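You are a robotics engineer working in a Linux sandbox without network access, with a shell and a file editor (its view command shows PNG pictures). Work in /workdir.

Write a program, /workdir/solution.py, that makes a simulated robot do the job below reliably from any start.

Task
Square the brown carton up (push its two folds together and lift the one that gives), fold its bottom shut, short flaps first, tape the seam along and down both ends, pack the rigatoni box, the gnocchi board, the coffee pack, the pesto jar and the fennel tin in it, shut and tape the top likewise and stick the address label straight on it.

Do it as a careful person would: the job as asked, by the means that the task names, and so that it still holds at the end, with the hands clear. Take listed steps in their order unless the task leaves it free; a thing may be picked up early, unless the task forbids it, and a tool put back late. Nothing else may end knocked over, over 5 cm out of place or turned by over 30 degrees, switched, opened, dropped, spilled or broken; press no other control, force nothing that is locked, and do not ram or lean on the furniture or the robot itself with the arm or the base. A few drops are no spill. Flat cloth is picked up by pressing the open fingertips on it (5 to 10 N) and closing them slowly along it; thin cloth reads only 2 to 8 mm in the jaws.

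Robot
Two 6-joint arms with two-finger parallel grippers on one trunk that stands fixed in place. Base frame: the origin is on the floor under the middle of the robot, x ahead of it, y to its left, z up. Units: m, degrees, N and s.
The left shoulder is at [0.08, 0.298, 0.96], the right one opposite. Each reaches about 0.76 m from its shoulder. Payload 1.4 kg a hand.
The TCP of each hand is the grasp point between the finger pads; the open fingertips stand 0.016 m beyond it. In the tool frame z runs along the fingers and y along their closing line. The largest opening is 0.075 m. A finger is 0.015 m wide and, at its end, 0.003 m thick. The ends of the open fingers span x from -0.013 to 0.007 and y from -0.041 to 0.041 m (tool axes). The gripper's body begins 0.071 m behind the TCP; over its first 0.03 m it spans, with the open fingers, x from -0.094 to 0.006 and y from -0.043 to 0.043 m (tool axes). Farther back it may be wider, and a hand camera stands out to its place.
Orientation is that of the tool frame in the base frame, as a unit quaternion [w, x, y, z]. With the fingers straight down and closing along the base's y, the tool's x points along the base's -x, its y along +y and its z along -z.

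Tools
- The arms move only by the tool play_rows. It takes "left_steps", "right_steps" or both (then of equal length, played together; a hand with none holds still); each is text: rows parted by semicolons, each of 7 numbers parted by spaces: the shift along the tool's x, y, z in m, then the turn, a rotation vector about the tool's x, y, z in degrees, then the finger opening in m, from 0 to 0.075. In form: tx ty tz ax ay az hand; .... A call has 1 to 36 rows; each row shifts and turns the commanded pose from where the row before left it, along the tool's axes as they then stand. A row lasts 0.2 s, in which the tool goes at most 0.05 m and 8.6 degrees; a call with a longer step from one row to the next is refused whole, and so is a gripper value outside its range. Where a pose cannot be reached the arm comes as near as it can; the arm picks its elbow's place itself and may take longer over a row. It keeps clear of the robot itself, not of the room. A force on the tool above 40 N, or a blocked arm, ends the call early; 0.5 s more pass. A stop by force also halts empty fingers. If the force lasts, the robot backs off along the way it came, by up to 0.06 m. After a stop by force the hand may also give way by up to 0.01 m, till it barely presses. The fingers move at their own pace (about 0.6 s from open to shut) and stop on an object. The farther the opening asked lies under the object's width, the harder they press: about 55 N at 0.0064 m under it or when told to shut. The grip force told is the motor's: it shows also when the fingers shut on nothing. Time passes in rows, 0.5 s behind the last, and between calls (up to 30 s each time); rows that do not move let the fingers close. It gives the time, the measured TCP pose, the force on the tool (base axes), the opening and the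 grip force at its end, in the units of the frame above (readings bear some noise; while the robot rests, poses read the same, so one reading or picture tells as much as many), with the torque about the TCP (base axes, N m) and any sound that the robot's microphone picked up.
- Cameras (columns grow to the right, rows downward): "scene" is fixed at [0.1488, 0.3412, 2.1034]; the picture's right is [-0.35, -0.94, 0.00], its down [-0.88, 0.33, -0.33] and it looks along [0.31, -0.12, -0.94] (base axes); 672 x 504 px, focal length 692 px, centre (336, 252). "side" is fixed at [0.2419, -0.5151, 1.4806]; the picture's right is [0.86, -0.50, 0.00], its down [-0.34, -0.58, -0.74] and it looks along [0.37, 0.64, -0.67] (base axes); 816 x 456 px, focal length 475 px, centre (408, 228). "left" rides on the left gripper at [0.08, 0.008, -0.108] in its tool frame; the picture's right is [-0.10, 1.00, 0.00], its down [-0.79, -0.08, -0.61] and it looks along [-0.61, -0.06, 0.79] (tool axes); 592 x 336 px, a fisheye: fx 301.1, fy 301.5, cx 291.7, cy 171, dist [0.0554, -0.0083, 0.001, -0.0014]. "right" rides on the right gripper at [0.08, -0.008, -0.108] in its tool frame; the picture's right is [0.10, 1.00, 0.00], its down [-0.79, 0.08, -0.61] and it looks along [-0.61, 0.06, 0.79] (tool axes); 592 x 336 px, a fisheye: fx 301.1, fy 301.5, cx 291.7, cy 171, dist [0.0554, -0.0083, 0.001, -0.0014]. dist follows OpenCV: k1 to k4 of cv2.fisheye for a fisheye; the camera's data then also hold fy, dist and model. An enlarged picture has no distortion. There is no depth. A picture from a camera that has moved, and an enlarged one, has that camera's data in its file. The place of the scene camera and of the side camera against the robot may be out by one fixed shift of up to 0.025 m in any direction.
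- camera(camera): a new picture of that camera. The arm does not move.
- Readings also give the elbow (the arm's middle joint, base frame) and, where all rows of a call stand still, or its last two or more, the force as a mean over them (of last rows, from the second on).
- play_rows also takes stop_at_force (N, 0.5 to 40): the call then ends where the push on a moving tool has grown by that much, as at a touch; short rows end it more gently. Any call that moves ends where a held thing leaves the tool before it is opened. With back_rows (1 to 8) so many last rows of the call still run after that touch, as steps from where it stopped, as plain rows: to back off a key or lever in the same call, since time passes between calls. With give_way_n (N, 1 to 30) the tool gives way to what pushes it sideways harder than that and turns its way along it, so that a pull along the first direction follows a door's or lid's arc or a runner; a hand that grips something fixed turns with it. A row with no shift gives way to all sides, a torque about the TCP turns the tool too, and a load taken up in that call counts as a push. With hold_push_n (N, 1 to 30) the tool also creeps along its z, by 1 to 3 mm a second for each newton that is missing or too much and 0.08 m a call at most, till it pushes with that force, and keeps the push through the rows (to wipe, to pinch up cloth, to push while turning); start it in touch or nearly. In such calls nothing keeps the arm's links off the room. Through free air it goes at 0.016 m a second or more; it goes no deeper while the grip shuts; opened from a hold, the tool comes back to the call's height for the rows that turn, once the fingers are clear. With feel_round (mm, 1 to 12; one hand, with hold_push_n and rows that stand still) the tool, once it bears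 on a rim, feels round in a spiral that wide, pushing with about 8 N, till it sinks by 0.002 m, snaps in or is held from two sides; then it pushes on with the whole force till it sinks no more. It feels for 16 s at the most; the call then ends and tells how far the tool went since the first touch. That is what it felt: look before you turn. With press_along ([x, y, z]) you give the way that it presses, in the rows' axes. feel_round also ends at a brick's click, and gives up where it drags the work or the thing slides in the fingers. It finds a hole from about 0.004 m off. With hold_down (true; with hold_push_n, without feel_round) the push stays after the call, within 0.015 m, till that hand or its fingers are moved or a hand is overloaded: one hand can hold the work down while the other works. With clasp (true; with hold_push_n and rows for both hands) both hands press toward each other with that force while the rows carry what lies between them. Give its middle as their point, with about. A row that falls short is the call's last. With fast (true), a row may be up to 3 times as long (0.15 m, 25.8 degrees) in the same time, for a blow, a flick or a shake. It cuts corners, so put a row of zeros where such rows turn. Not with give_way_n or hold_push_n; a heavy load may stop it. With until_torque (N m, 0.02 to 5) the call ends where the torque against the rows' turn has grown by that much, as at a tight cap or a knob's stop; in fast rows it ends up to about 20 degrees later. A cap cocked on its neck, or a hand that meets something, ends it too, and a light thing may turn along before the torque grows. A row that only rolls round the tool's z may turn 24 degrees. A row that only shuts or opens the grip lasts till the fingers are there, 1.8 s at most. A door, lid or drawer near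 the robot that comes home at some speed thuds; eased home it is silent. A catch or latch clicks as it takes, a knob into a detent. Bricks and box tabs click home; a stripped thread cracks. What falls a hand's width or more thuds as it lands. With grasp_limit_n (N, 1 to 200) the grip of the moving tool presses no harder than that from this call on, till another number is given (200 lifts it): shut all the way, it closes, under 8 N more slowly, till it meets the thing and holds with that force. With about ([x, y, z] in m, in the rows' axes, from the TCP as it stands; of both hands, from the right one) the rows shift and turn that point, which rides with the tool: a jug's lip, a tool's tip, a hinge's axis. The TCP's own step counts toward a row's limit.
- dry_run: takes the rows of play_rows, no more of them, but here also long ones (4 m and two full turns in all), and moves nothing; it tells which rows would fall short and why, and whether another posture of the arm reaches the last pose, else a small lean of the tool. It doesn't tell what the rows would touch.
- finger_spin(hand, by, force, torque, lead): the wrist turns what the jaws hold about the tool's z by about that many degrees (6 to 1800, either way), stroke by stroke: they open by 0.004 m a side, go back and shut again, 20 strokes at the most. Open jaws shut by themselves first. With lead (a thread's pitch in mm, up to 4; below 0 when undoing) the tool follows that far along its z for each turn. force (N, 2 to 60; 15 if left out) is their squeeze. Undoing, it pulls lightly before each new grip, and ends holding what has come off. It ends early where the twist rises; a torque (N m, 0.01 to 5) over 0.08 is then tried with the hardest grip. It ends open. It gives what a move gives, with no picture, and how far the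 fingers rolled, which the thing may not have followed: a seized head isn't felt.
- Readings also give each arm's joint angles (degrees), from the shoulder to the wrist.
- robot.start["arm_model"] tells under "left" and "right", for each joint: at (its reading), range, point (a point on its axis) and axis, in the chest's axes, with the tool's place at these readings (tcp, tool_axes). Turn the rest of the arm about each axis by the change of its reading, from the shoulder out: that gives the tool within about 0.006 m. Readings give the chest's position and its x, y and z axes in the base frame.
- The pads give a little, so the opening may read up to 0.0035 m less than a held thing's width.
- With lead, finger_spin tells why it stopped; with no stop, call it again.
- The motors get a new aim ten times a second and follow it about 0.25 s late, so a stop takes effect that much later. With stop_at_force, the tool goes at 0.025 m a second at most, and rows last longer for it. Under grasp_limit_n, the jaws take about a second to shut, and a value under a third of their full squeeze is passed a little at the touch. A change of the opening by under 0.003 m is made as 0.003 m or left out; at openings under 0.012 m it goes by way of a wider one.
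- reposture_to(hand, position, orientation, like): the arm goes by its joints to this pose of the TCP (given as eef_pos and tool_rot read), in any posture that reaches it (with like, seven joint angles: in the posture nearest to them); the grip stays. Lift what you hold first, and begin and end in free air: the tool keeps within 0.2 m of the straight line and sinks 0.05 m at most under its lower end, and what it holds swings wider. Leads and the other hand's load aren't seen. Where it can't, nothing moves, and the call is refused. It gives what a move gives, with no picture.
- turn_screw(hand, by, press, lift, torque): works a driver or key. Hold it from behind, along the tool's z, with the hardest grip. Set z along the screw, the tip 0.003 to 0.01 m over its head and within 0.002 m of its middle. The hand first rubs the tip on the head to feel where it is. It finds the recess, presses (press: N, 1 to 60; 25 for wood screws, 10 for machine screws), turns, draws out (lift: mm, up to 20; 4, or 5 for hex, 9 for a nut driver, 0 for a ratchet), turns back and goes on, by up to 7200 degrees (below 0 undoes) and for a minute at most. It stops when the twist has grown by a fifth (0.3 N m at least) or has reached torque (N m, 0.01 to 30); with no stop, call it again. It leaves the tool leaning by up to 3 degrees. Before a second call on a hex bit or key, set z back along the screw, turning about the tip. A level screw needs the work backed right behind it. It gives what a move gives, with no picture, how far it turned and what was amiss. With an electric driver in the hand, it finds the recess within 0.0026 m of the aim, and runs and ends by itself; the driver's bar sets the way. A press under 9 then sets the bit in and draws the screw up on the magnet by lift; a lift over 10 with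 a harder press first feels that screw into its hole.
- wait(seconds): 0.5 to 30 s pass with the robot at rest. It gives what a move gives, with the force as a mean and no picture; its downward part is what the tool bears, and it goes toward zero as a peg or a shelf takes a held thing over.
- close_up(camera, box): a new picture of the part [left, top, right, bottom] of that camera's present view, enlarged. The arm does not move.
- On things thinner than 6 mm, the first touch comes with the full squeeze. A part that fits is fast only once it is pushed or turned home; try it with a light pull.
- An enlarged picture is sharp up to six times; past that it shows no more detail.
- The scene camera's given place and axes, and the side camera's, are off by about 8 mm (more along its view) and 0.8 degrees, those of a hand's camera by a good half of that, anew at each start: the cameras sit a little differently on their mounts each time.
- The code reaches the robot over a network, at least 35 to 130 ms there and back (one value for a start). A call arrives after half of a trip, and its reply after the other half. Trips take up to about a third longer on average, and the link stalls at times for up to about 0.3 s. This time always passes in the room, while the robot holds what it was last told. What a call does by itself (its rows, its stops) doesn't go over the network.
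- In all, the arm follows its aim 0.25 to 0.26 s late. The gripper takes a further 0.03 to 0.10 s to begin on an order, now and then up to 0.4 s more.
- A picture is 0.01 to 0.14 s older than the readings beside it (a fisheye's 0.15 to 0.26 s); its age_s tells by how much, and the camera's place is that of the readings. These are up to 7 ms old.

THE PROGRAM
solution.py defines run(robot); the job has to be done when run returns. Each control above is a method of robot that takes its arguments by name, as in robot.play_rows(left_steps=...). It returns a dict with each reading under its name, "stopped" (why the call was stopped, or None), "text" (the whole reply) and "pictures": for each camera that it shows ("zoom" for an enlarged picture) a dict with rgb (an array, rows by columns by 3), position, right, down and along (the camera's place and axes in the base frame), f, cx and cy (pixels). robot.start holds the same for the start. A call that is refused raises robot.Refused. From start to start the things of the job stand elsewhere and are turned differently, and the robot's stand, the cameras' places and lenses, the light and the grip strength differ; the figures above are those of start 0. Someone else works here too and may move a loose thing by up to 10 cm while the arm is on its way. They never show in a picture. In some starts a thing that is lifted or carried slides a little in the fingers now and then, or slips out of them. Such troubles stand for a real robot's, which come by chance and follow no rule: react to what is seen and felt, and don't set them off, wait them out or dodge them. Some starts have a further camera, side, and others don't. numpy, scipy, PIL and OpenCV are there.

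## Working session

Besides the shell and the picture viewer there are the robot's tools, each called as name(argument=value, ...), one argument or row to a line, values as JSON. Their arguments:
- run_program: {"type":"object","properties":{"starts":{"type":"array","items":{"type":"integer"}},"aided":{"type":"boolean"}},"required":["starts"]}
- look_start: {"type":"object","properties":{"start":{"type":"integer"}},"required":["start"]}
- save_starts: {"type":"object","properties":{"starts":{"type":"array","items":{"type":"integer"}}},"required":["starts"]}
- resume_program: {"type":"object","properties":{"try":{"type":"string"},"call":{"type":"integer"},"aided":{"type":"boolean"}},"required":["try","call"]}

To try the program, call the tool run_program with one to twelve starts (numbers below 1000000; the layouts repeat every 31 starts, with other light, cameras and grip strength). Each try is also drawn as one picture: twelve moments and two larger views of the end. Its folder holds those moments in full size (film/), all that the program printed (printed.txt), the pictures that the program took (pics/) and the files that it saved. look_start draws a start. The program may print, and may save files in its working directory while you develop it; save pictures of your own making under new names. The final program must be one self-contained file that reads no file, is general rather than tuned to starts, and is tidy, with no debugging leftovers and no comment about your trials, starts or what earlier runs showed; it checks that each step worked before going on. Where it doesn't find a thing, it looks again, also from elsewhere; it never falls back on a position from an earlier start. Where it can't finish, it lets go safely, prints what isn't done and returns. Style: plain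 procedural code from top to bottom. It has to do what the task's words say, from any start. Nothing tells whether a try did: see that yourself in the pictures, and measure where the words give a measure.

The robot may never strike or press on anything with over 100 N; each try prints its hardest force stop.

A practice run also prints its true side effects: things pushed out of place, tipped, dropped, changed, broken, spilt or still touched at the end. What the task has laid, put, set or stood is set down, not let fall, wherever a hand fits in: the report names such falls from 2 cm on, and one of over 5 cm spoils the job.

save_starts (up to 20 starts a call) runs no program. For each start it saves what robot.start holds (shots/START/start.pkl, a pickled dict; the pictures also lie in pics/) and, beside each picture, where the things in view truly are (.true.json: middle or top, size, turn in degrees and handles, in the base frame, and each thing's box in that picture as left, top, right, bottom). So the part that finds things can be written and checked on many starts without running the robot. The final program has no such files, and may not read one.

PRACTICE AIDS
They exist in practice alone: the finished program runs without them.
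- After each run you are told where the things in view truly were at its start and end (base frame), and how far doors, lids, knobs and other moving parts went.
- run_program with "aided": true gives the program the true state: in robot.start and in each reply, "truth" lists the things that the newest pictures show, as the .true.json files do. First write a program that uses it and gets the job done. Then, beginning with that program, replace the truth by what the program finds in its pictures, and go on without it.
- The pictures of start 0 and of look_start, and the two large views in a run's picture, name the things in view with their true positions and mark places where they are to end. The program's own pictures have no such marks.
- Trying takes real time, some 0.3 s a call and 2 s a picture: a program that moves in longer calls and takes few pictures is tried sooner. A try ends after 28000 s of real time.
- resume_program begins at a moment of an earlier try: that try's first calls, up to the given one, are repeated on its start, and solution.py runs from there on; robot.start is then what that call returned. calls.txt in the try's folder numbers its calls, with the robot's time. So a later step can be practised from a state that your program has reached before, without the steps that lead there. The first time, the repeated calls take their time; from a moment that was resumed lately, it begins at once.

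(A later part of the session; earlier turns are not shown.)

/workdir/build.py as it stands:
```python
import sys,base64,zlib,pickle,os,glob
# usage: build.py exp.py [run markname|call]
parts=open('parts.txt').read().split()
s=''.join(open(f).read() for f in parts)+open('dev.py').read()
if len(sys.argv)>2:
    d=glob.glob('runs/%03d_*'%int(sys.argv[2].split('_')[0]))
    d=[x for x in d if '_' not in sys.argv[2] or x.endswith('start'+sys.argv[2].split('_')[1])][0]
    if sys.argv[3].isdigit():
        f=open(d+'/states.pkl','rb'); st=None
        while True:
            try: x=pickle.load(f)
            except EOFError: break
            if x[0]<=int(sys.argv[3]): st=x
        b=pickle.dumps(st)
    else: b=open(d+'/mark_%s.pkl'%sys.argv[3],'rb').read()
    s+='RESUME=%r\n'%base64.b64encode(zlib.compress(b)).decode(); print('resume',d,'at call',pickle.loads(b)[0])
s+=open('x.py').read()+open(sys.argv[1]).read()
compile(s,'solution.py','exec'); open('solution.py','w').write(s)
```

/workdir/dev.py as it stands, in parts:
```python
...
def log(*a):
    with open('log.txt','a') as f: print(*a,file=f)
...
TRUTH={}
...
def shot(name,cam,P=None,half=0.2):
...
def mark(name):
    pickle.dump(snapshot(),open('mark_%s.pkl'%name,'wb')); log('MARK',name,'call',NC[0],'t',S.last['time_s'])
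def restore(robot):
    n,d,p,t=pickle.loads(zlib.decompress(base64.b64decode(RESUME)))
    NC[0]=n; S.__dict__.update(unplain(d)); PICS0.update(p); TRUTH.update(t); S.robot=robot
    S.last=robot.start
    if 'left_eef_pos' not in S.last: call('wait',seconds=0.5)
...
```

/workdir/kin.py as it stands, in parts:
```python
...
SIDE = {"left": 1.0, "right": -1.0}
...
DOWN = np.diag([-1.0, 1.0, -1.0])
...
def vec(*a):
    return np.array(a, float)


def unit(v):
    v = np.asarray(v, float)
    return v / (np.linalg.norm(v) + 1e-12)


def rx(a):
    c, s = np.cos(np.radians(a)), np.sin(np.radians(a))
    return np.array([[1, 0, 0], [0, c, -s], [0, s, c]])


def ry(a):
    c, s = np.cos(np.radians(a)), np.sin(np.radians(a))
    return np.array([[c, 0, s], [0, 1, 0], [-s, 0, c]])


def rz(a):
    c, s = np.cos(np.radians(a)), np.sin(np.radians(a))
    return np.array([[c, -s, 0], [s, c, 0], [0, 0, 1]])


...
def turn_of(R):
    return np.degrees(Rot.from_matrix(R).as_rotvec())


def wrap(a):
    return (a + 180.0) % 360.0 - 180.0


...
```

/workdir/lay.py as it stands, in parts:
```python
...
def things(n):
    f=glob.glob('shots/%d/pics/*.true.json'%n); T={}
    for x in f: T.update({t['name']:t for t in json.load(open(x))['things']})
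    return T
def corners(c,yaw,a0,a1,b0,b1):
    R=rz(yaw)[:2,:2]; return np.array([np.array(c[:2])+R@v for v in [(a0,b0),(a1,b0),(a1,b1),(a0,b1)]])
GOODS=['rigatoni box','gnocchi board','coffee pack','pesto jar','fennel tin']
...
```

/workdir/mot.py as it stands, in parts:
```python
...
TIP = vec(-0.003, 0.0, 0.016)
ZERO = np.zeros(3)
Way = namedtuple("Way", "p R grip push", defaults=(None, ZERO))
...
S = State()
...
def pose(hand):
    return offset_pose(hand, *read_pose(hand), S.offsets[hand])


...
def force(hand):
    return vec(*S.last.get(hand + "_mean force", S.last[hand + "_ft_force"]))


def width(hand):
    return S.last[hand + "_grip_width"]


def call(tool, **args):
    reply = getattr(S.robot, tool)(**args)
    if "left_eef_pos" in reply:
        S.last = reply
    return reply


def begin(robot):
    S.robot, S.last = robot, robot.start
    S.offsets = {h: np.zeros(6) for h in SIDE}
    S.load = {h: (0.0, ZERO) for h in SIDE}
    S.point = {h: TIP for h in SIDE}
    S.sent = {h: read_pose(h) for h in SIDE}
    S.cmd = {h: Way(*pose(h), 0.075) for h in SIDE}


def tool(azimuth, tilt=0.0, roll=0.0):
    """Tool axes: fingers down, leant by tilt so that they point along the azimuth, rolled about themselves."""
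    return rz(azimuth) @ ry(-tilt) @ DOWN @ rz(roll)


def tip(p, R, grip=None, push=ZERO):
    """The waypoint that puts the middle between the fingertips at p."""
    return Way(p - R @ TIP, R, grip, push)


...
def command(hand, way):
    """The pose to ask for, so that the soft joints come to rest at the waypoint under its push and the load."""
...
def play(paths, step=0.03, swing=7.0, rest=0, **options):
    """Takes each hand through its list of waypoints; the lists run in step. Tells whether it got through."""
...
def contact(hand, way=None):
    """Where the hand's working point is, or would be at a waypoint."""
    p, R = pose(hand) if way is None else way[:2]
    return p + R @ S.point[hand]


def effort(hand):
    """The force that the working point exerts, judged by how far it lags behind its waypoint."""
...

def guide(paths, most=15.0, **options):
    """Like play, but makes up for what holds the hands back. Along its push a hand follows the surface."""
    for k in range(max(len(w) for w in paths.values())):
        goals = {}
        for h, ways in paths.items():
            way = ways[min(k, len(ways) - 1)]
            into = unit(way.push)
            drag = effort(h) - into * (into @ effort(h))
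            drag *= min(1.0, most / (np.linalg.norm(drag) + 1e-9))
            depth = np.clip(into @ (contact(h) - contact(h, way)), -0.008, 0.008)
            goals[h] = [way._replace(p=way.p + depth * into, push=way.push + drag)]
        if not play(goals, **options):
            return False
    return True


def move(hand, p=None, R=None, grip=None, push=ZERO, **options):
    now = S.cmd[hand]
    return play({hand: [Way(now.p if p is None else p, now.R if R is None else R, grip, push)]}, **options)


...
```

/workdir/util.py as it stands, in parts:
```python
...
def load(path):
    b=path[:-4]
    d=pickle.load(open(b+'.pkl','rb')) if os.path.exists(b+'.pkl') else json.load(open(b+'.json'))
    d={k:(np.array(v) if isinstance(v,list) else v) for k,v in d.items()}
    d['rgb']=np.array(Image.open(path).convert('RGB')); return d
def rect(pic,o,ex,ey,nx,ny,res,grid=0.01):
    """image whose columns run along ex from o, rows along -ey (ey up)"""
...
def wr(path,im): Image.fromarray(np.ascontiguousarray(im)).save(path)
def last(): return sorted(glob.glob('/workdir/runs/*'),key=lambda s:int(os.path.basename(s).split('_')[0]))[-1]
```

View /workdir/v/m.png

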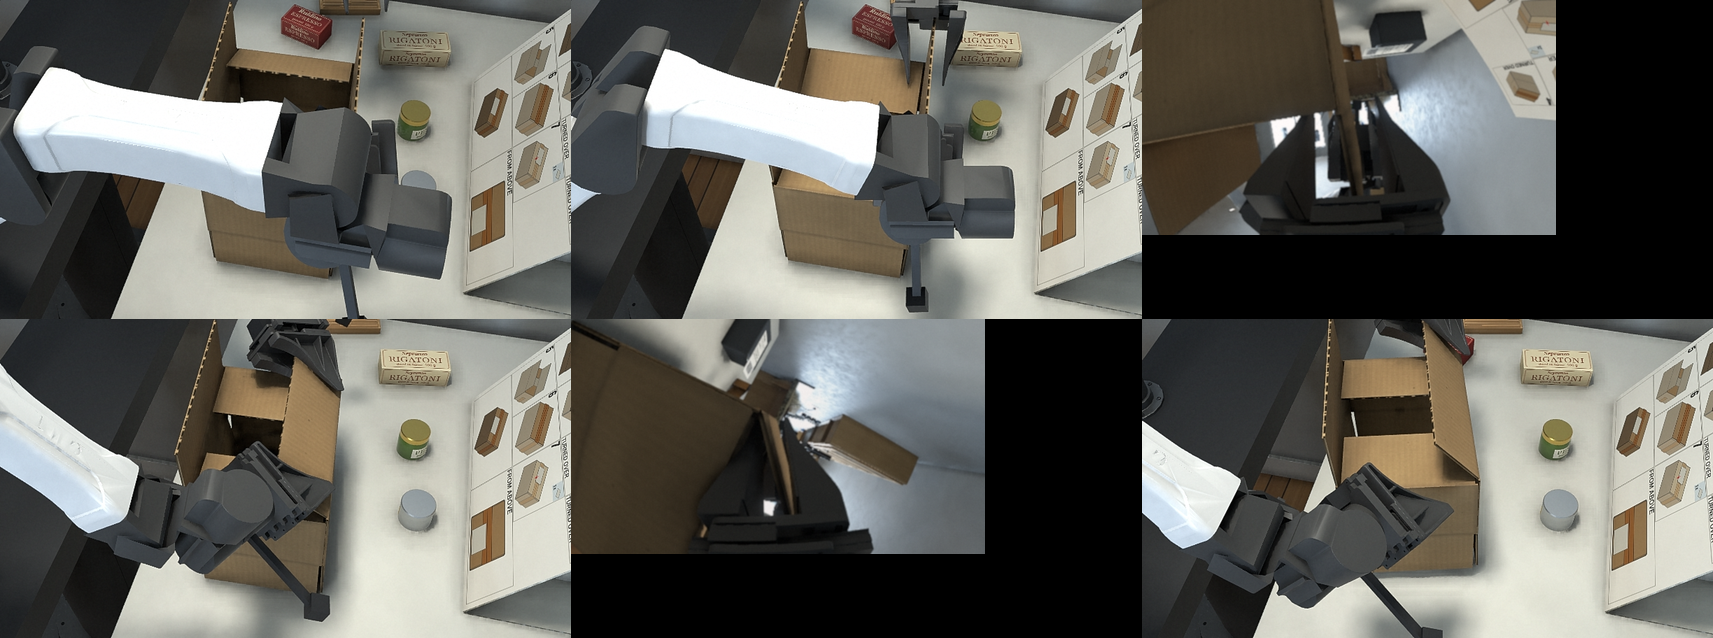

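```bash
cd /workdir && python3 - <<'E'
from lay import *
for n in range(31):
    T=things(n); c=T.get('brown carton'); g=T.get('red tape gun'); l=T.get('address label')
    print(n,(np.round(c['centre'][:2],2),round(c['yaw'])) if c else [(k,np.round(v['centre'][:2],2),v['yaw']) for k,v in T.items() if 'front wall' in k or 'back wall' in k],'| gun',(np.round(g['centre'][:2],2),g['yaw']) if g else None,'| lab',(np.round(l['centre'][:2],2),round(l['yaw'])) if l else None,'|',' '.join('%s(%.2f,%.2f)'%(k[0],*T[k]['centre'][:2]) for k in GOODS if k in T), len(glob.glob('shots/%d/pics/*side.png'%n)))
E
```

```text
0 (array([0.51, 0.06]), -90) | gun None | lab (array([ 0.74, -0.2 ]), -90) | r(0.39,0.34) g(0.68,0.38) c(0.51,0.47) p(0.55,0.23) f(0.70,0.46) 1Traceback (most recent call last):
  File "<stdin>", line 4, in <module>
KeyError: 'yaw'
```

```bash
cd /workdir && python3 - <<'E'
from lay import *
T=things(1)
for k,v in T.items(): print(k,v)
print(); print(open('cal.py').read())
E
```

```text
rigatoni box {'name': 'rigatoni box', 'centre': [0.505, 0.079, 0.761], 'size': [0.125, 0.052, 0.042], 'yaw': 39.0, 'tilt': 0, 'foot_top_z': [0.74, 0.782], 'box': [232, 150, 315, 228]}
brown carton inside {'name': 'brown carton inside', 'top': [0.46, -0.125, 0.828], 'size': [0.228, 0.158], 'yaw': -88.0}
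gnocchi board {'name': 'gnocchi board', 'centre': [0.48, 0.347, 0.748], 'size': [0.12, 0.052, 0.016], 'yaw': -112.0, 'tilt': 0, 'foot_top_z': [0.74, 0.756], 'box': [407, 122, 491, 174]}
coffee pack {'name': 'coffee pack', 'centre': [0.428, 0.199, 0.76], 'size': [0.085, 0.05, 0.04], 'yaw': -94.0, 'tilt': 0, 'foot_top_z': [0.74, 0.78], 'box': [318, 109, 392, 163]}
pesto jar {'name': 'pesto jar', 'centre': [0.628, 0.146, 0.766], 'size': [0.05, 0.05, 0.053], 'yaw': -86.0, 'tilt': 0, 'foot_top_z': [0.74, 0.793], 'box': [309, 219, 341, 260]}
fennel tin {'name': 'fennel tin', 'centre': [0.58, 0.322, 0.76], 'size': [0.054, 0.054, 0.04], 'yaw': -40.0, 'tilt': 0, 'foot_top_z': [0.74, 0.78], 'box': [424, 185, 446, 205]}
address label {'name': 'address label', 'centre': [0.716, -0.317, 0.815], 'size': [0.076, 0.114, 0.0], 'yaw': -107.0, 'tilt': 0, 'foot_top_z': [0.814, 0.816], 'box': [91, 278, 138, 308]}
brown carton left bottom flap {'name': 'brown carton left bottom flap', 'centre': [0.413, -0.092, 0.749], 'handles': [[0.379, -0.121, 0.75]], 'moves': 'turns', 'axis': [0.04, -1.0, 0.03], 'pivot': [0.456, -0.09, 0.749], 'now': 0.0, 'shut_open': [90.0, 0.0], 'box': [85, 112, 206, 185]}
brown carton front bottom flap {'name': 'brown carton front bottom flap', 'centre': [0.411, -0.127, 0.742], 'handles': [[0.374, -0.09, 0.742]], 'moves': 'turns', 'axis': [-0.04, 1.0, 0.0], 'pivot': [0.454, -0.126, 0.742], 'now': 0.0, 'shut_open': [90.0, 0.0], 'box': [57, 109, 205, 180]}
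brown carton left wall {'name': 'brown carton left wall', 'centre': [0.508, -0.088, 0.749], 'moves': 'turns', 'axis': [-1.0, -0.04, 0.0], 'pivot': [0.511, -0.173, 0.75], 'now': 2.0, 'shut_open': [90.0, 0.0], 'box': [113, 163, 212, 229]}
brown carton back bottom flap {'name': 'brown carton back bottom flap', 'centre': [0.417, -0.297, 0.752], 'handles': [[0.384, -0.337, 0.752]], 'moves': 'turns', 'axis': [0.04, -1.0, 0.0], 'pivot': [0.46, -0.295, 0.752], 'now': 0.0, 'shut_open': [90.0, 0.0], 'box': [2, 137, 110, 202]}
brown carton right bottom flap {'name': 'brown carton right bottom flap', 'centre': [0.423, -0.332, 0.745], 'handles': [[0.387, -0.306, 0.744]], 'moves': 'turns', 'axis': [-0.04, 1.0, -0.03], 'pivot': [0.466, -0.33, 0.745], 'now': -0.0, 'shut_open': [90.0, 0.0]}
brown carton back wall {'name': 'brown carton back wall', 'centre': [0.516, -0.293, 0.752], 'moves': 'turns', 'axis': [-1.0, -0.04, 0.0], 'pivot': [0.521, -0.413, 0.75], 'now': 178.0, 'shut_open': [90.0, 0.0], 'box': [27, 179, 146, 243]}
brown carton left top flap {'name': 'brown carton left top flap', 'centre': [0.603, -0.085, 0.749], 'handles': [[0.638, -0.083, 0.749]], 'moves': 'turns', 'axis': [-0.04, 1.0, -0.03], 'pivot': [0.56, -0.086, 0.749], 'now': 0.0, 'shut_open': [90.0, 0.0], 'box': [145, 220, 244, 245]}
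brown carton right wall {'name': 'brown carton right wall', 'centre': [0.517, -0.328, 0.745], 'moves': 'turns', 'axis': [-1.0, -0.04, 0.0], 'pivot': [0.514, -0.243, 0.743], 'now': 2.0, 'shut_open': [90.0, 0.0]}
brown carton front top flap {'name': 'brown carton front top flap', 'centre': [0.608, -0.119, 0.742], 'handles': [[0.643, -0.118, 0.742]], 'moves': 'turns', 'axis': [0.04, -1.0, 0.0], 'pivot': [0.565, -0.121, 0.742], 'now': 0.0, 'shut_open': [90.0, 0.0]}

from util import *
from scipy.optimize import least_squares
from scipy.ndimage import map_coordinates
def outline(C,yaw):
    """sample points: list of candidates (n,2,3), tangent, outward"""
    e=rz(yaw+180)@X; d=rz(yaw+90)@X
    segs=[]
    def add(a,b,a2,b2,out,n):
        t=(np.arange(n)+0.5)[:,None]/n
        f=lambda v: C+v[0]*e+v[1]*d+v[2]*Z
        A=f(a)+t*(f(b)-f(a)); B=f(a2)+t*(f(b2)-f(a2))
        segs.append((np.stack([A,B],1),np.tile(unit(f(b)-f(a)),(n,1)),np.tile(out,(n,1))))
    for s in (1,-1):
        add((-0.285,s*0.142,0.0135),(-0.125,s*0.142,0.0135),(-0.285,s*0.138,0.006),(-0.125,s*0.138,0.0002),s*d,14)
        add((-0.115,s*0.142,0.0135),(-0.055,s*0.142,0.0135),(-0.115,s*0.142,0.0),(-0.055,s*0.142,0.0),s*d,5)
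        add((-0.04,s*0.138,0.013),(0.115,s*0.138,0.0067),(-0.04,s*0.142,0.0),(0.115,s*0.142,0.0),s*d,14)
        add((0.119,s*0.062,0.0065),(0.119,s*0.135,0.0065),(0.119,s*0.062,0.0),(0.119,s*0.135,0.0),e,7)
        add((-0.289,s*0.062,0.0135),(-0.289,s*0.135,0.0135),(-0.289,s*0.062,0.006),(-0.289,s*0.135,0.006),-e,7)
    add((0.1225,-0.05,0.0055),(0.1225,0.05,0.0055),(0.1225,-0.05,0.001),(0.1225,0.05,0.001),e,9)
    add((-0.2925,-0.05,0.0125),(-0.2925,0.05,0.0125),(-0.2925,-0.05,0.007),(-0.2925,0.05,0.007),-e,9)
    return [np.concatenate(x) for x in zip(*segs)]
def measure(pic,model,reach):
    cand,tan,out=model
    uv=project(pic,cand); t=project(pic,cand[:,0]+0.002*tan)-uv[:,0]; t/=np.linalg.norm(t,axis=1)[:,None]
    n=np.stack([-t[:,1],t[:,0]],1); n*=np.sign(((project(pic,cand[:,0]+0.002*out)-uv[:,0])*n).sum(1))[:,None]
    k=((uv[:,1]-uv[:,0])*n).sum(1)>0; i=np.arange(len(k)); P=cand[i,k*1]; uv=uv[i,k*1]
    s=np.arange(-reach-6,reach+6.01,0.5); xy=uv[:,None]+s[None,:,None]*n[:,None]
    img=pic['f32']; prof=cv2.remap(img,xy[...,0].astype('f4')-0.5,xy[...,1].astype('f4')-0.5,cv2.INTER_LINEAR,borderValue=0)
    ch=(prof[...,0]-prof[...,2])/(prof.sum(-1)+20); B=prof[...,2]
    g=np.zeros_like(B); g[:,2:-2]=B[:,4:]-B[:,:-4]
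    ok=np.zeros(B.shape,bool); ok[:,12:-12]=(ch[:,:-24]>0.13)&(ch[:,18:-6]<0.09)&(B[:,18:-6]>55)&(ch[:,24:]<0.08)
    g2=g*ok; j=g2.argmax(1); good=g2[i,j]>12; j=np.clip(j,1,len(s)-2)
    a,b,c=g[i,j-1],g[i,j],g[i,j+1]; off=s[j]+0.5*np.clip(0.5*(a-c)/(a-2*b+c-1e-6),-1,1)
    return P[good],(uv+off[:,None]*n)[good],n[good]
MASS=[(1.47,0.5),(0.98,0.5)]
def torques(h,q):
    sh,el,pi,wr_,tcp,R=arm_points(h,q); s=SIDE[h]; A=rz(-s*q[0]); ay=A@Y
    a5=s*A@ry(q[1]+q[2]+q[3]-180)@X
    ms=[(1.47,(sh+el)/2),(0.98,(el+pi)/2),(0.47,(pi+wr_)/2),(0.4,wr_),(0.7,wr_+R@vec(0.004,0,0.07))]
    t=lambda o,ax,k: sum(np.cross(p-o,vec(0,0,-9.81*m))@ax for m,p in ms[k:])
    return vec(0,t(sh,ay,0),t(el,ay,1),t(pi,ay,2),t(wr_,a5,4),t(wr_,-s*R[:,2],4))
def campose(pic,h,dq,mount):
    q=pic['qq']; p0,R0=pic['pose']; p1,R1=arm_points(h,q)[4:]; p2,R2=arm_points(h,q+dq)[4:]
    Rt=R2@R1.T@R0; pt=p0+p2-p1
    M=R0.T@np.array([pic['right'],pic['down'],pic['along']]).T; c=R0.T@(pic['position']-p0)
    M=Rt@turn(mount[3:])@M
    return dict(pic,position=pt+Rt@(c+mount[:3]),right=M[:,0],down=M[:,1],along=M[:,2])
def freepose(pic,x):
    M=turn(x[3:])@np.array([pic['right'],pic['down'],pic['along']]).T
    return dict(pic,position=pic['position']+x[:3],right=M[:,0],down=M[:,1],along=M[:,2])
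def resid(pic,m): return ((project(pic,m[0])-m[1])*m[2]).sum(1)
if __name__=='__main__':
  model=outline(vec(0.41,-0.045,0.74),-90)
  store={}
  for st in (9,40,71):
    for h in SIDE:
        pics=[load(f) for f in sorted(glob.glob(f'runs/008_start{st}/c_{h}_*.png'))]
        for p in pics: p['f32']=p['rgb'].astype('f4'); p['qq']=solve_arm(h,*p['pose'])[0]; p['tau']=torques(h,p['qq'])
        ms=[]
        for p in pics:
            x=np.zeros(6)
            for reach in (30,20,10,5,3):
                m=measure(freepose(p,x),model,reach)
                x=least_squares(lambda x: np.r_[resid(freepose(p,x),m),x[:3]/0.02,x[3:]/5],x,loss='soft_l1',f_scale=0.5).x
            ms.append(m); p['rms']=np.sqrt(np.median(resid(freepose(p,x),m)**2)); p['x']=x
        store[st,h]=([{k:v for k,v in p.items() if k not in('rgb','f32')} for p in pics],ms)
        print(st,h,[(len(m[0]),round(float(p['rms']),2)) for p,m in zip(pics,ms)])
  pickle.dump(store,open('cal.pkl','wb'))
```

```bash
cd /workdir && python3 - <<'E'
import re
s=open('lay.py').read()
s=s.replace("    return T\n","""    if 'brown carton' not in T and 'brown carton inside' in T:
        t=T['brown carton inside']; T['brown carton']={'centre':vec(*t['top'][:2],0.742)+rz(t['yaw']+90)@vec(0.05,0,0),'yaw':t['yaw'],'guess':1}
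    return T
""",1)
open('lay.py','w').write(s)
E
python3 - <<'E'
import os; os.chdir('/workdir')
import sys; sys.path.insert(0,'/workdir')
from lay import *
for n in range(31):
    T=things(n); c=T.get('brown carton'); g=T.get('red tape gun'); l=T.get('address label'); i=T.get('brown carton inside')
    print(n,(np.round(c['centre'][:2],2),round(c['yaw']),c.get('guess','')) if c else None, np.round(i['top'][:2],2) if i else None,'| gun',(np.round(g['centre'][:2],2),g['yaw']) if g else None,'| lab',(np.round(l['centre'][:2],2),round(l['yaw'])) if l else None,'|',' '.join('%s(%.2f,%.2f)'%(k[0],*T[k]['centre'][:2]) for k in GOODS if k in T), len(glob.glob('shots/%d/pics/*side.png'%n)))
E
ls shots/1 shots/1/pics
```

```text
0 (array([0.51, 0.06]), -90, '') [0.46 0.06] | gun None | lab (array([ 0.74, -0.2 ]), -90) | r(0.39,0.34) g(0.68,0.38) c(0.51,0.47) p(0.55,0.23) f(0.70,0.46) 1
1 (array([ 0.51, -0.12]), -88, 1) [ 0.46 -0.12] | gun None | lab (array([ 0.72, -0.32]), -107) | r(0.51,0.08) g(0.48,0.35) c(0.43,0.20) p(0.63,0.15) f(0.58,0.32) 1
2 (array([ 0.46, -0.05]), -77, '') [ 0.41 -0.06] | gun None | lab (array([ 0.74, -0.21]), -58) | r(0.37,0.23) g(0.40,0.37) c(0.52,0.23) p(0.66,0.24) f(0.53,0.43) 1
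3 (array([ 0.5 , -0.01]), -100, 1) [ 0.45 -0.01] | gun None | lab (array([ 0.76, -0.18]), -126) | r(0.39,0.36) g(0.66,0.36) c(0.52,0.45) p(0.60,0.18) f(0.74,0.15) 1
4 (array([0.38, 0.06]), -94, '') [0.33 0.07] | gun None | lab (array([ 0.74, -0.24]), -79) | r(0.60,0.28) g(0.37,0.40) c(0.59,-0.05) p(0.58,0.47) f(0.32,0.29) 1
5 (array([ 0.41, -0.04]), -81, '') [ 0.36 -0.05] | gun None | lab (array([ 0.72, -0.27]), -60) | r(0.32,0.29) g(0.55,0.23) c(0.48,0.40) p(0.35,0.15) f(0.45,0.22) 1
6 (array([ 0.47, -0.11]), -114, 1) [ 0.42 -0.09] | gun None | lab (array([ 0.73, -0.33]), -105) | r(0.41,0.20) g(0.56,0.33) c(0.30,0.32) p(0.47,0.08) f(0.56,0.22) 1
7 (array([ 0.42, -0.12]), -101, 1) [ 0.37 -0.11] | gun None | lab (array([ 0.68, -0.37]), -107) | r(0.37,0.14) g(0.42,0.26) c(0.63,-0.04) p(0.57,0.33) f(0.57,0.21) 1
8 (array([ 0.41, -0.1 ]), -90, '') [ 0.36 -0.1 ] | gun None | lab (array([ 0.64, -0.35]), -90) | r(0.37,0.26) g(0.60,0.08) c(0.48,0.12) p(0.65,-0.06) f(0.59,0.35) 1
9 (array([ 0.41, -0.04]), -90, '') [ 0.36 -0.04] | gun (array([ 0.44, -0.47]), 10.0) | lab (array([ 0.64, -0.3 ]), -90) | r(0.59,0.32) g(0.46,0.44) c(0.39,0.34) p(0.60,0.14) f(0.62,0.01) 1
10 (array([0.49, 0.06]), -90, '') [0.44 0.06] | gun None | lab (array([ 0.81, -0.19]), -117) | r(0.40,0.31) g(0.67,0.44) c(0.52,0.25) p(0.35,0.43) f(0.58,0.43) 1
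11 (array([0.46, 0.06]), -90, '') [0.41 0.06] | gun None | lab (array([ 0.68, -0.2 ]), -90) | r(0.42,0.46) g(0.65,0.26) c(0.64,0.40) p(0.37,0.30) f(0.50,0.32) 1
12 (array([ 0.42, -0.1 ]), -84, '') [ 0.38 -0.1 ] | gun None | lab (array([ 0.8, -0.3]), -123) | r(0.63,0.29) g(0.41,0.35) c(0.62,0.14) p(0.67,-0.05) f(0.47,0.20) 1
13 (array([ 0.47, -0.03]), -79, '') [ 0.42 -0.04] | gun None | lab (array([ 0.76, -0.2 ]), -67) | r(0.34,0.19) g(0.48,0.46) c(0.62,0.37) p(0.57,0.20) f(0.40,0.36) 1
14 (array([0.47, 0.04]), -84, '') [0.42 0.04] | gun None | lab (array([ 0.82, -0.25]), -104) | r(0.46,0.32) g(0.69,0.19) c(0.66,0.32) p(0.47,0.46) f(0.56,0.47) 1
15 (array([ 0.47, -0.08]), -99, '') [ 0.42 -0.07] | gun None | lab (array([ 0.71, -0.29]), -96) | r(0.39,0.32) g(0.59,0.20) c(0.50,0.15) p(0.33,0.20) f(0.49,0.29) 1
16 (array([ 0.25, -0.22]), -133, 1) [ 0.21 -0.18] | gun None | lab (array([ 0.25, -0.57]), -153) | r(0.50,-0.18) g(0.62,-0.07) c(0.33,-0.46) p(0.40,-0.08) f(0.28,0.02) 1
17 (array([ 0.46, -0.1 ]), -90, '') [ 0.41 -0.1 ] | gun None | lab (array([ 0.68, -0.35]), -90) | r(0.35,0.26) g(0.55,0.35) c(0.66,-0.05) p(0.44,0.15) f(0.65,0.18) 1
18 (array([ 0.36, -0.04]), -90, '') [ 0.31 -0.04] | gun None | lab (array([ 0.58, -0.3 ]), -90) | r(0.33,0.35) g(0.41,0.44) c(0.46,0.28) p(0.55,0.27) f(0.34,0.12) 1
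19 (array([ 0.39, -0.1 ]), -88, '') [ 0.34 -0.1 ] | gun None | lab (array([ 0.59, -0.34]), -85) | r(0.34,0.20) g(0.31,0.35) c(0.46,0.23) p(0.28,0.12) f(0.44,0.35) 1
20 (array([ 0.4 , -0.06]), -87, '') [ 0.35 -0.07] | gun None | lab (array([ 0.72, -0.28]), -59) | r(0.47,0.36) g(0.63,0.38) c(0.54,0.19) p(0.42,0.16) f(0.34,0.26) 1
21 (array([ 0.44, -0.05]), -87, '') [ 0.39 -0.05] | gun None | lab (array([ 0.71, -0.3 ]), -91) | r(0.37,0.26) g(0.56,0.34) c(0.49,0.21) p(0.36,0.14) f(0.59,0.21) 1
22 (array([0.41, 0.06]), -70, '') [0.36 0.05] | gun (array([ 0.44, -0.42]), 10.0) | lab (array([ 0.73, -0.18]), -124) | r(0.62,0.21) g(0.45,0.34) c(0.59,0.39) p(0.30,0.32) f(0.53,0.25) 1
23 (array([ 0.39, -0.04]), -73, '') [ 0.35 -0.06] | gun None | lab (array([ 0.67, -0.32]), -73) | r(0.57,0.18) g(0.61,0.32) c(0.62,-0.01) p(0.34,0.41) f(0.37,0.19) 1
24 (array([ 0.34, -0.02]), -95, '') [ 0.29 -0.02] | gun None | lab (array([ 0.57, -0.27]), -75) | r(0.29,0.16) g(0.23,0.32) c(0.51,0.19) p(0.49,0.32) f(0.34,0.31) 1
25 (array([ 0.47, -0.01]), -76, '') [ 0.42 -0.02] | gun None | lab (array([ 0.79, -0.25]), -65) | r(0.41,0.34) g(0.59,0.37) c(0.72,-0.00) p(0.74,0.33) f(0.69,0.14) 1
26 (array([ 0.36, -0.13]), -74, '') [ 0.31 -0.15] | gun None | lab (array([ 0.7 , -0.34]), -104) | r(0.51,0.10) g(0.46,0.34) c(0.46,0.22) p(0.36,0.13) f(0.35,0.24) 1
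27 (array([0.45, 0.03]), -84, '') [0.4  0.03] | gun None | lab (array([ 0.72, -0.2 ]), -115) | r(0.30,0.36) g(0.64,0.42) c(0.45,0.43) p(0.47,0.22) f(0.30,0.22) 1
28 (array([0.38, 0.04]), -62, '') [0.33 0.01] | gun None | lab (array([ 0.72, -0.21]), -85) | r(0.66,0.34) g(0.35,0.26) c(0.58,0.11) p(0.51,0.34) f(0.50,0.45) 1
29 (array([ 0.4 , -0.08]), -91, '') [ 0.35 -0.08] | gun None | lab (array([ 0.69, -0.29]), -99) | r(0.39,0.30) g(0.57,0.22) c(0.37,0.17) p(0.62,-0.04) f(0.34,0.42) 1
30 (array([0.51, 0.02]), -126, 1) [0.47 0.05] | gun (array([ 0.44, -0.42]), 10.0) | lab (array([ 0.6 , -0.22]), -90) | r(0.33,0.18) g(0.45,0.26) c(0.51,0.44) p(0.63,0.26) f(0.54,0.29) 1
shots/1:
pics
start.pkl

shots/1/pics:
000_left.json
000_left.png
000_left.true.json
000_right.json
000_right.png
000_right.true.json
000_scene.json
000_scene.png
000_scene.true.json
000_side.json
000_side.png
000_side.true.json
```

```bash
cd /workdir && python3 lay.py && python3 - <<'E'
import os; os.chdir('/workdir')
import sys; sys.path.insert(0,'/workdir')
from util import *
ims=[]
for n in range(31):
    pic=load('shots/%d/pics/000_scene.png'%n)
    im=rect(pic,vec(0.1,0.65,0.75),-Y,X,350,225,0.004,grid=0)
    cv2.putText(im,str(n),(5,20),0,0.7,(255,255,0),2)
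    for x in (0.2,0.4,0.6,0.8):
        for y in (-0.6,-0.4,-0.2,0,0.2,0.4,0.6): cv2.circle(im,(int((0.65-y)/0.004),224-int((x-0.1)/0.004)),2 if y else 3,(0,255,0),-1)
    ims.append(im)
ims+=[np.zeros_like(ims[0])]*4
wr('v/m2.png',np.vstack([np.hstack(ims[5*i:5*i+5]) for i in range(7)]))
E
```

```text
(no output)
```

View /workdir/v/m2.png

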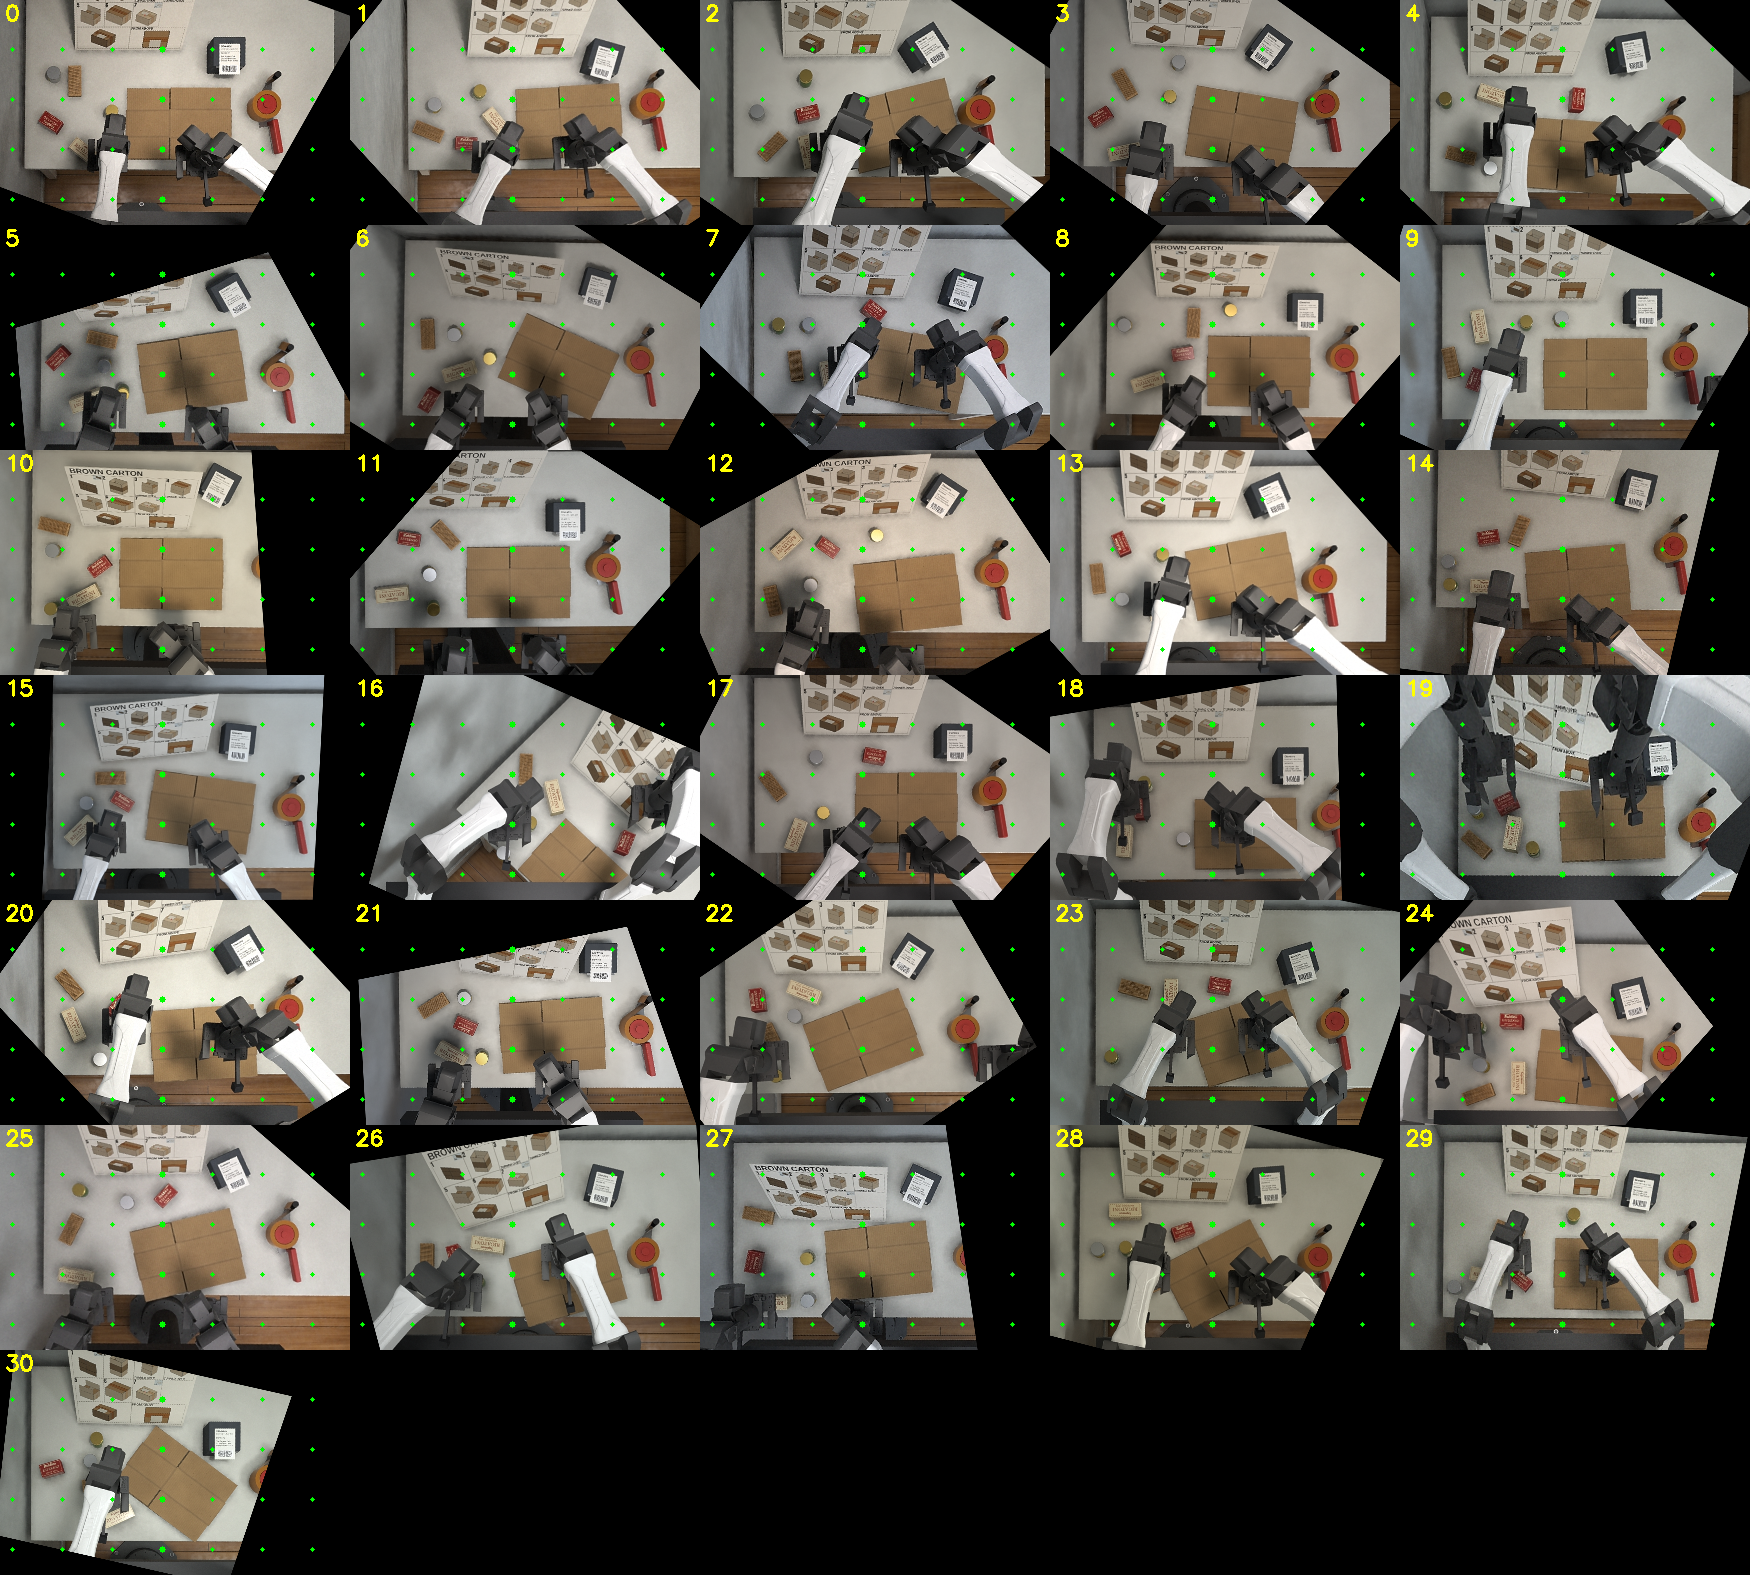

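```bash
cd /workdir && python3 - <<'E'
s=open('mot.py').read()
a=s.index('def guide('); b=s.index('def move(')
s=s[:a]+'''def guide(hand, ways, most=3.0, **options):
    """Like play for one hand, but makes up for what holds it back. Along its push the hand follows the surface."""
    for way in ways:
        into, drag = unit(way.push), effort(hand)
        for normal in (S.into, into):
            drag = drag - normal * (normal @ drag)
        drag *= min(1.0, most / (np.linalg.norm(drag) + 1e-9))
        depth = np.clip(into @ (contact(hand) - contact(hand, way)), -0.008, 0.008) if S.into @ into > 0.9 else 0.0
        S.into = into
        if not play({hand: [way._replace(p=way.p + depth * into, push=way.push + drag)]}, **options):
            return False
    return True


'''+s[b:]
s=s.replace('''    S.point = {h: TIP for h in SIDE}
''','''    S.point, S.into = {h: TIP for h in SIDE}, ZERO
''')
open('mot.py','w').write(s)
E
cat > job.py <<'E'


HALF_LONG, HALF_WIDE, WALL, FLAP = 0.1215, 0.0865, 0.111, 0.086
Box = namedtuple("Box", "c F")


def sin(a):
    return np.sin(np.radians(a))


def cos(a):
    return np.cos(np.radians(a))


def ramp(a, xs, ys):
    return float(np.interp(a, xs, ys))


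def both(pairs):
    return {h: [pair[h] for pair in pairs] for h in SIDE}


def on(box, across, along, up):
    return box.c + box.F @ vec(across, along, up)


def drawn_back(way, by):
    return Way(way.p - by * way.R @ Z, way.R, way.grip)


def on_short_flaps(box, angle, off=0.0):
    """Both hands, with open fingers on the outside of the short flaps."""
    along, up = HALF_LONG - 0.05 * sin(angle) + (0.007 + off) * cos(angle), 0.05 * cos(angle) + 0.003 * sin(angle) - 0.0035
    return {h: tip(on(box, 0, s * along, up), box.F @ tool(-90 * s, ramp(angle, [60, 120], [32, 20])), 0.06)
            for h, s in SIDE.items()}


def astride(box, lean, gap, inside=0.02, along=0.0815, up=-0.006, down=0.0):
    """Both hands astride the ends of the far long flap, the inner fingertips on the short flaps."""
    L = box.F @ ry(-lean)
    return {h: tip(on(box, HALF_WIDE - inside, s * along, up) + (gap / 2 + 0.0015) * L @ X, L @ tool(-90 * s, 57), gap,
                   -down * Z) for h, s in SIDE.items()}


def on_long_flap(box, hand, angle, radius, along, off=0.0, push=ZERO):
    """The shut fingers on the outside of a long flap: the left hand's on the near one, the right's on the far one."""
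    s = SIDE[hand]
    across = HALF_WIDE - radius * sin(angle) + (0.006 + off) * cos(angle)
    return tip(on(box, -s * across, along, radius * cos(angle) + (0.004 + off) * sin(angle)),
               box.F @ ry(-15) @ tool(-90 * s, 45), 0, box.F @ push)


def fold_short_flaps(box):
    play(both([on_short_flaps(box, 0, 0.05), on_short_flaps(box, 0, 0.015)]))
    for angles in (range(0, 91, 15), (60, 30), range(45, 121, 15)):
        play(both([on_short_flaps(box, a) for a in angles]), step=0.015, rest=1)
    play(both([on_short_flaps(box, a) for a in range(105, -1, -15)]), step=0.025)


def fold_far_flap(box):
    play(both([astride(box, 25, 0.06, 0.06, 0.15, 0.09), astride(box, 20, 0.06, 0.02, 0.16, 0.085),
               astride(box, 10, 0.05, 0.02, 0.14, 0.05)]))
    play(both([astride(box, 5, 0.045, 0.02, 0.10, 0.035), astride(box, 5, 0.045, 0.02, 0.0865, 0.02),
               astride(box, 5, 0.045, down=4)]), step=0.01, rest=1)
    peek('in')
    play(both([astride(box, lean, ramp(lean, [5, 45], [0.024, 0.013]), ramp(lean, [5, 60], [0.014, 0.016]),
                       up=ramp(lean, [30, 60], [-0.006, 0.0]), down=4) for lean in (5, 15, 30, 45, 60)]), swing=4, rest=1)
    peek('lean'); mark('lean')
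    loose = astride(box, 60, 0.03, 0.016, up=-0.003)["right"]
    out = drawn_back(loose, 0.065)
    play({"right": [loose, drawn_back(loose, 0.02), out]}, step=0.015)
    peek('rout')
    play({"right": [on_long_flap(box, "right", 50, 0.075, -0.13, 0.04), on_long_flap(box, "right", 50, 0.06, -0.04, 0.025)]})
    play({"right": [on_long_flap(box, "right", 55, 0.058, -0.04), on_long_flap(box, "right", 62, 0.056, -0.04, 0, vec(-2, 0, -8))]},
         step=0.01, rest=1)
    peek('rpress')
    loose = astride(box, 60, 0.022, 0.016, up=-0.006)["left"]
    play({"left": [loose, drawn_back(loose, 0.02), drawn_back(loose, 0.07)]}, step=0.015)
    peek('lout')
    play({"right": [on_long_flap(box, "right", 75, 0.053, -0.04, 0, -11 * Z), on_long_flap(box, "right", 90, 0.05, -0.04, 0, -18 * Z)]},
         step=0.01, rest=1)
    peek('far'); mark('far')


def fold_near_flap(box):
    play({"left": [on_long_flap(box, "left", 0, 0.08, 0.19, -0.03), on_long_flap(box, "left", 0, 0.08, 0.17, 0.03),
                   on_long_flap(box, "left", 0, 0.07, 0.03, 0.02)]})
    pairs = []
    for angle in range(0, 91, 15):
        push = ramp(angle, [0, 15, 45, 90], [1, 6, 8, 14]) * vec(cos(angle), 0, -sin(angle))
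        pairs.append({"left": on_long_flap(box, "left", angle, ramp(angle, [30, 90], [0.07, 0.05]), 0.03, 0, push),
                      "right": on_long_flap(box, "right", 90, 0.05, -0.04, 0, vec(-0.6 * push[0], 0, -18))})
    play(both(pairs), step=0.012, rest=2)
    peek('near'); mark('near')
    call("wait", seconds=8)
    play(both([{h: on_long_flap(box, h, angle, radius, s * along, off) for h, s in SIDE.items()}
               for angle, radius, along, off in ((75, 0.052, 0.035, 0), (55, 0.055, 0.035, 0), (40, 0.06, 0.04, 0.005),
                                                 (40, 0.09, 0.18, 0.03))]), step=0.02)
    peek('free'); mark('folded')
E
cat > x.py <<'E'
def look(n,c=vec(0.41,-0.07,0.88),half=0.40):
    shot(n,'side',c,half); angles(n)
PEEK=[None]; NP=[0]
def peek(n):
    NP[0]+=1
    if PEEK[0] is None or n in PEEK[0]: look('p%02d_%s'%(NP[0],n))
def hands(c,pitch,F,half,f=0,be=30):
    return {h:tip(c+F@vec(0,s*half,0),F@ry(-pitch)@rx(-s*be)@DOWN,0,-s*f*F@Y) for h,s in SIDE.items()}
I=np.eye(3)
def gun():
    g=TRUTH.get('red tape gun',{}); log('gun',{k:g.get(k) for k in('centre','yaw','tilt')},'w',width('right'),'F',force('right'),'M',S.last['right_moment'],'FL',force('left'),[k for k in TRUTH if 'tape' in k])
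GP=vec(-0.2,0.036,-0.003); GR=tool(180,-20)
Gt=GR.T; Ot=-GR.T@GP
def true_box(near=0):
    """from the flap pivots of the newest truth"""
    TRUTH.clear(); call('camera',camera='scene')
    if sum('flap' in k for k in TRUTH)<6: call('camera',camera='side')
    P={k.split()[2]+k.split()[3][0]:vec(*t['pivot']) for k,t in TRUTH.items() if k.endswith('flap')}
    hi=max('bt',key=lambda e: np.mean([p[2] for k,p in P.items() if k[-1]==e] or [0]))
    def get(n):
        if n+hi in P: return P[n+hi]
        o=P.get(n+('b' if hi=='t' else 't')); return None if o is None else o+0.111*Z
    f,b,l,r=[get(n) for n in('front','back','left','right')]
    ax=[vec(*t['axis']) for k,t in TRUTH.items() if k.endswith('flap') and k.split()[2] in('front','back')][0]
    a=np.degrees(np.arctan2(ax[1],ax[0]))-90 if l is None or r is None else None
    a=np.degrees(np.arctan2(ax[1],ax[0]))-90; a=near+wrap(2*(a-near))/2
    c=(f+b)/2 if f is not None and b is not None else (l+r)/2+0.004*Z
    log('box',c,round(a,1),hi); return Box(c,rz(a))
def anchor(hand,way):
    p,R=command(hand,way); q=Rot.from_matrix(R).as_quat()
    r=call('reposture_to',hand=hand,position=[float(v) for v in p],orientation=[float(q[3]),float(q[0]),float(q[1]),float(q[2])])
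    S.sent[hand],S.cmd[hand]=(p,R),way._replace(grip=S.cmd[hand].grip)
    pp,RR=pose(hand); log('anchor',hand,((pp-way.p)*1000).round(1),turn_of(RR@way.R.T).round(1),S.last['time_s'],r['text'][-300:] if r['stopped'] else '')
E
echo "kin.py mot.py job.py" > parts.txt
cat > e23.py <<'E'
def run(robot):
    restore(robot); S.point={'left':TIP,'right':TIP}; S.into=ZERO
    box=true_box()
    fold_far_flap(box); fold_near_flap(box); true_box()
E
python3 build.py e23.py 28 c120
```

```text
resume runs/028_start9 at call 32
```

resume_program(
  try="028_start9",
  call=32,
  aided=true,
)

```text
start 9: the program ran to its end; ended at 101 s after 23 calls; force stops 0; side effects: pp carton back bottom is still touched; pp carton left bottom is still touched; picture: runs/040_start9/film.png
truly, at the start (base frame, m): brown carton middle [0.41, -0.045, 0.742], turned -90.0 degrees; rigatoni box middle [0.591, 0.324, 0.761], turned 10.0 degrees; brown carton inside top [0.36, -0.045, 0.828], turned -90.0 degrees; gnocchi board middle [0.455, 0.44, 0.748], turned 12.0 degrees; coffee pack middle [0.386, 0.341, 0.76], turned -20.0 degrees; pesto jar middle [0.605, 0.144, 0.766], turned 67.0 degrees; fennel tin middle [0.623, 0.008, 0.76], turned -145.0 degrees; address label middle [0.635, -0.3, 0.815], turned -90.0 degrees; red tape gun middle [0.439, -0.466, 0.769], turned 10.0 degrees; brown carton right bottom flap middle [0.315, -0.25, 0.745], turned to -0.0 degrees (shut 90.0, open 0.0); brown carton back bottom flap middle [0.311, -0.215, 0.752], turned to 0.0 degrees (shut 90.0, open 0.0); brown carton left bottom flap middle [0.315, -0.01, 0.749], turned to 0.0 degrees (shut 90.0, open 0.0); brown carton right wall middle [0.41, -0.25, 0.745], turned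 to 2.0 degrees (shut 90.0, open 0.0); brown carton left wall middle [0.41, -0.01, 0.749], turned to 2.0 degrees (shut 90.0, open 0.0); brown carton back wall middle [0.41, -0.215, 0.752], turned to 178.0 degrees (shut 90.0, open 0.0); brown carton front bottom flap middle [0.311, -0.045, 0.742], turned to 0.0 degrees (shut 90.0, open 0.0)
truly, at the end (base frame, m): brown carton middle [0.207, 0.045, 0.909], turned -84.0 degrees; rigatoni box middle [0.591, 0.324, 0.761], turned 10.0 degrees; brown carton inside top [0.281, 0.045, 0.977], turned -84.0 degrees; gnocchi board middle [0.455, 0.44, 0.748], turned 12.0 degrees; coffee pack middle [0.386, 0.341, 0.76], turned -20.0 degrees; pesto jar middle [0.605, 0.144, 0.766], turned 67.0 degrees; fennel tin middle [0.623, 0.008, 0.76], turned -145.0 degrees; address label middle [0.635, -0.3, 0.815], turned -90.0 degrees; brown carton left bottom flap middle [0.267, 0.121, 1.005], turned to 66.0 degrees (shut 90.0, open 0.0); brown carton back bottom flap middle [0.354, 0.039, 1.043], turned to 1.7 degrees (shut 90.0, open 0.0); brown carton left wall middle [0.279, 0.17, 0.944], turned to 88.0 degrees (shut 90.0, open 0.0); brown carton back wall middle [0.377, 0.054, 0.947], turned to 92.0 degrees (shut 90.0, open 0.0); brown carton left top flap middle [0.299, 0.185, 0.852], turned to -1.4 degrees (shut 90.0, open 0.0); brown carton back top flap middle [0.398, 0.068, 0.852], turned to -0.7 degrees (shut 90.0, open 0.0); brown carton right bottom flap middle [0.289, -0.038, 0.979], turned to 76.0 degrees (shut 90.0, open 0.0); brown carton front bottom flap middle [0.186, 0.031, 1.004], turned to -1.3 degrees (shut 90.0, open 0.0)
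truly, parts that move: brown carton right bottom flap turns from 90 (shut) to 0 (open) degrees: -0 at the start, -0 to 100.3 on the way, 76 at the end; brown carton back bottom flap turns from 90 (shut) to 0 (open) degrees: 0 at the start, -1.5 to 51.8 on the way, 1.7 at the end; brown carton left bottom flap turns from 90 (shut) to 0 (open) degrees: 0 at the start, 0 to 105.3 on the way, 66 at the end; brown carton right wall turns from 90 (shut) to 0 (open) degrees: 2 at the start, 2 to 90.4 on the way, 88.3 at the end; brown carton left wall turns from 90 (shut) to 0 (open) degrees: 2 at the start, 2 to 90.4 on the way, 88 at the end; brown carton back wall turns from 90 (shut) to 0 (open) degrees: 178 at the start, 89.6 to 178 on the way, 92 at the end; brown carton front bottom flap turns from 90 (shut) to 0 (open) degrees: 0 at the start, -1.4 to 0 on the way, -1.3 at the end; brown carton left top flap turns from 90 (shut) to 0 (open) degrees: 0 at the start, -3.6 to 0 on the way, -1.4 at the end
```

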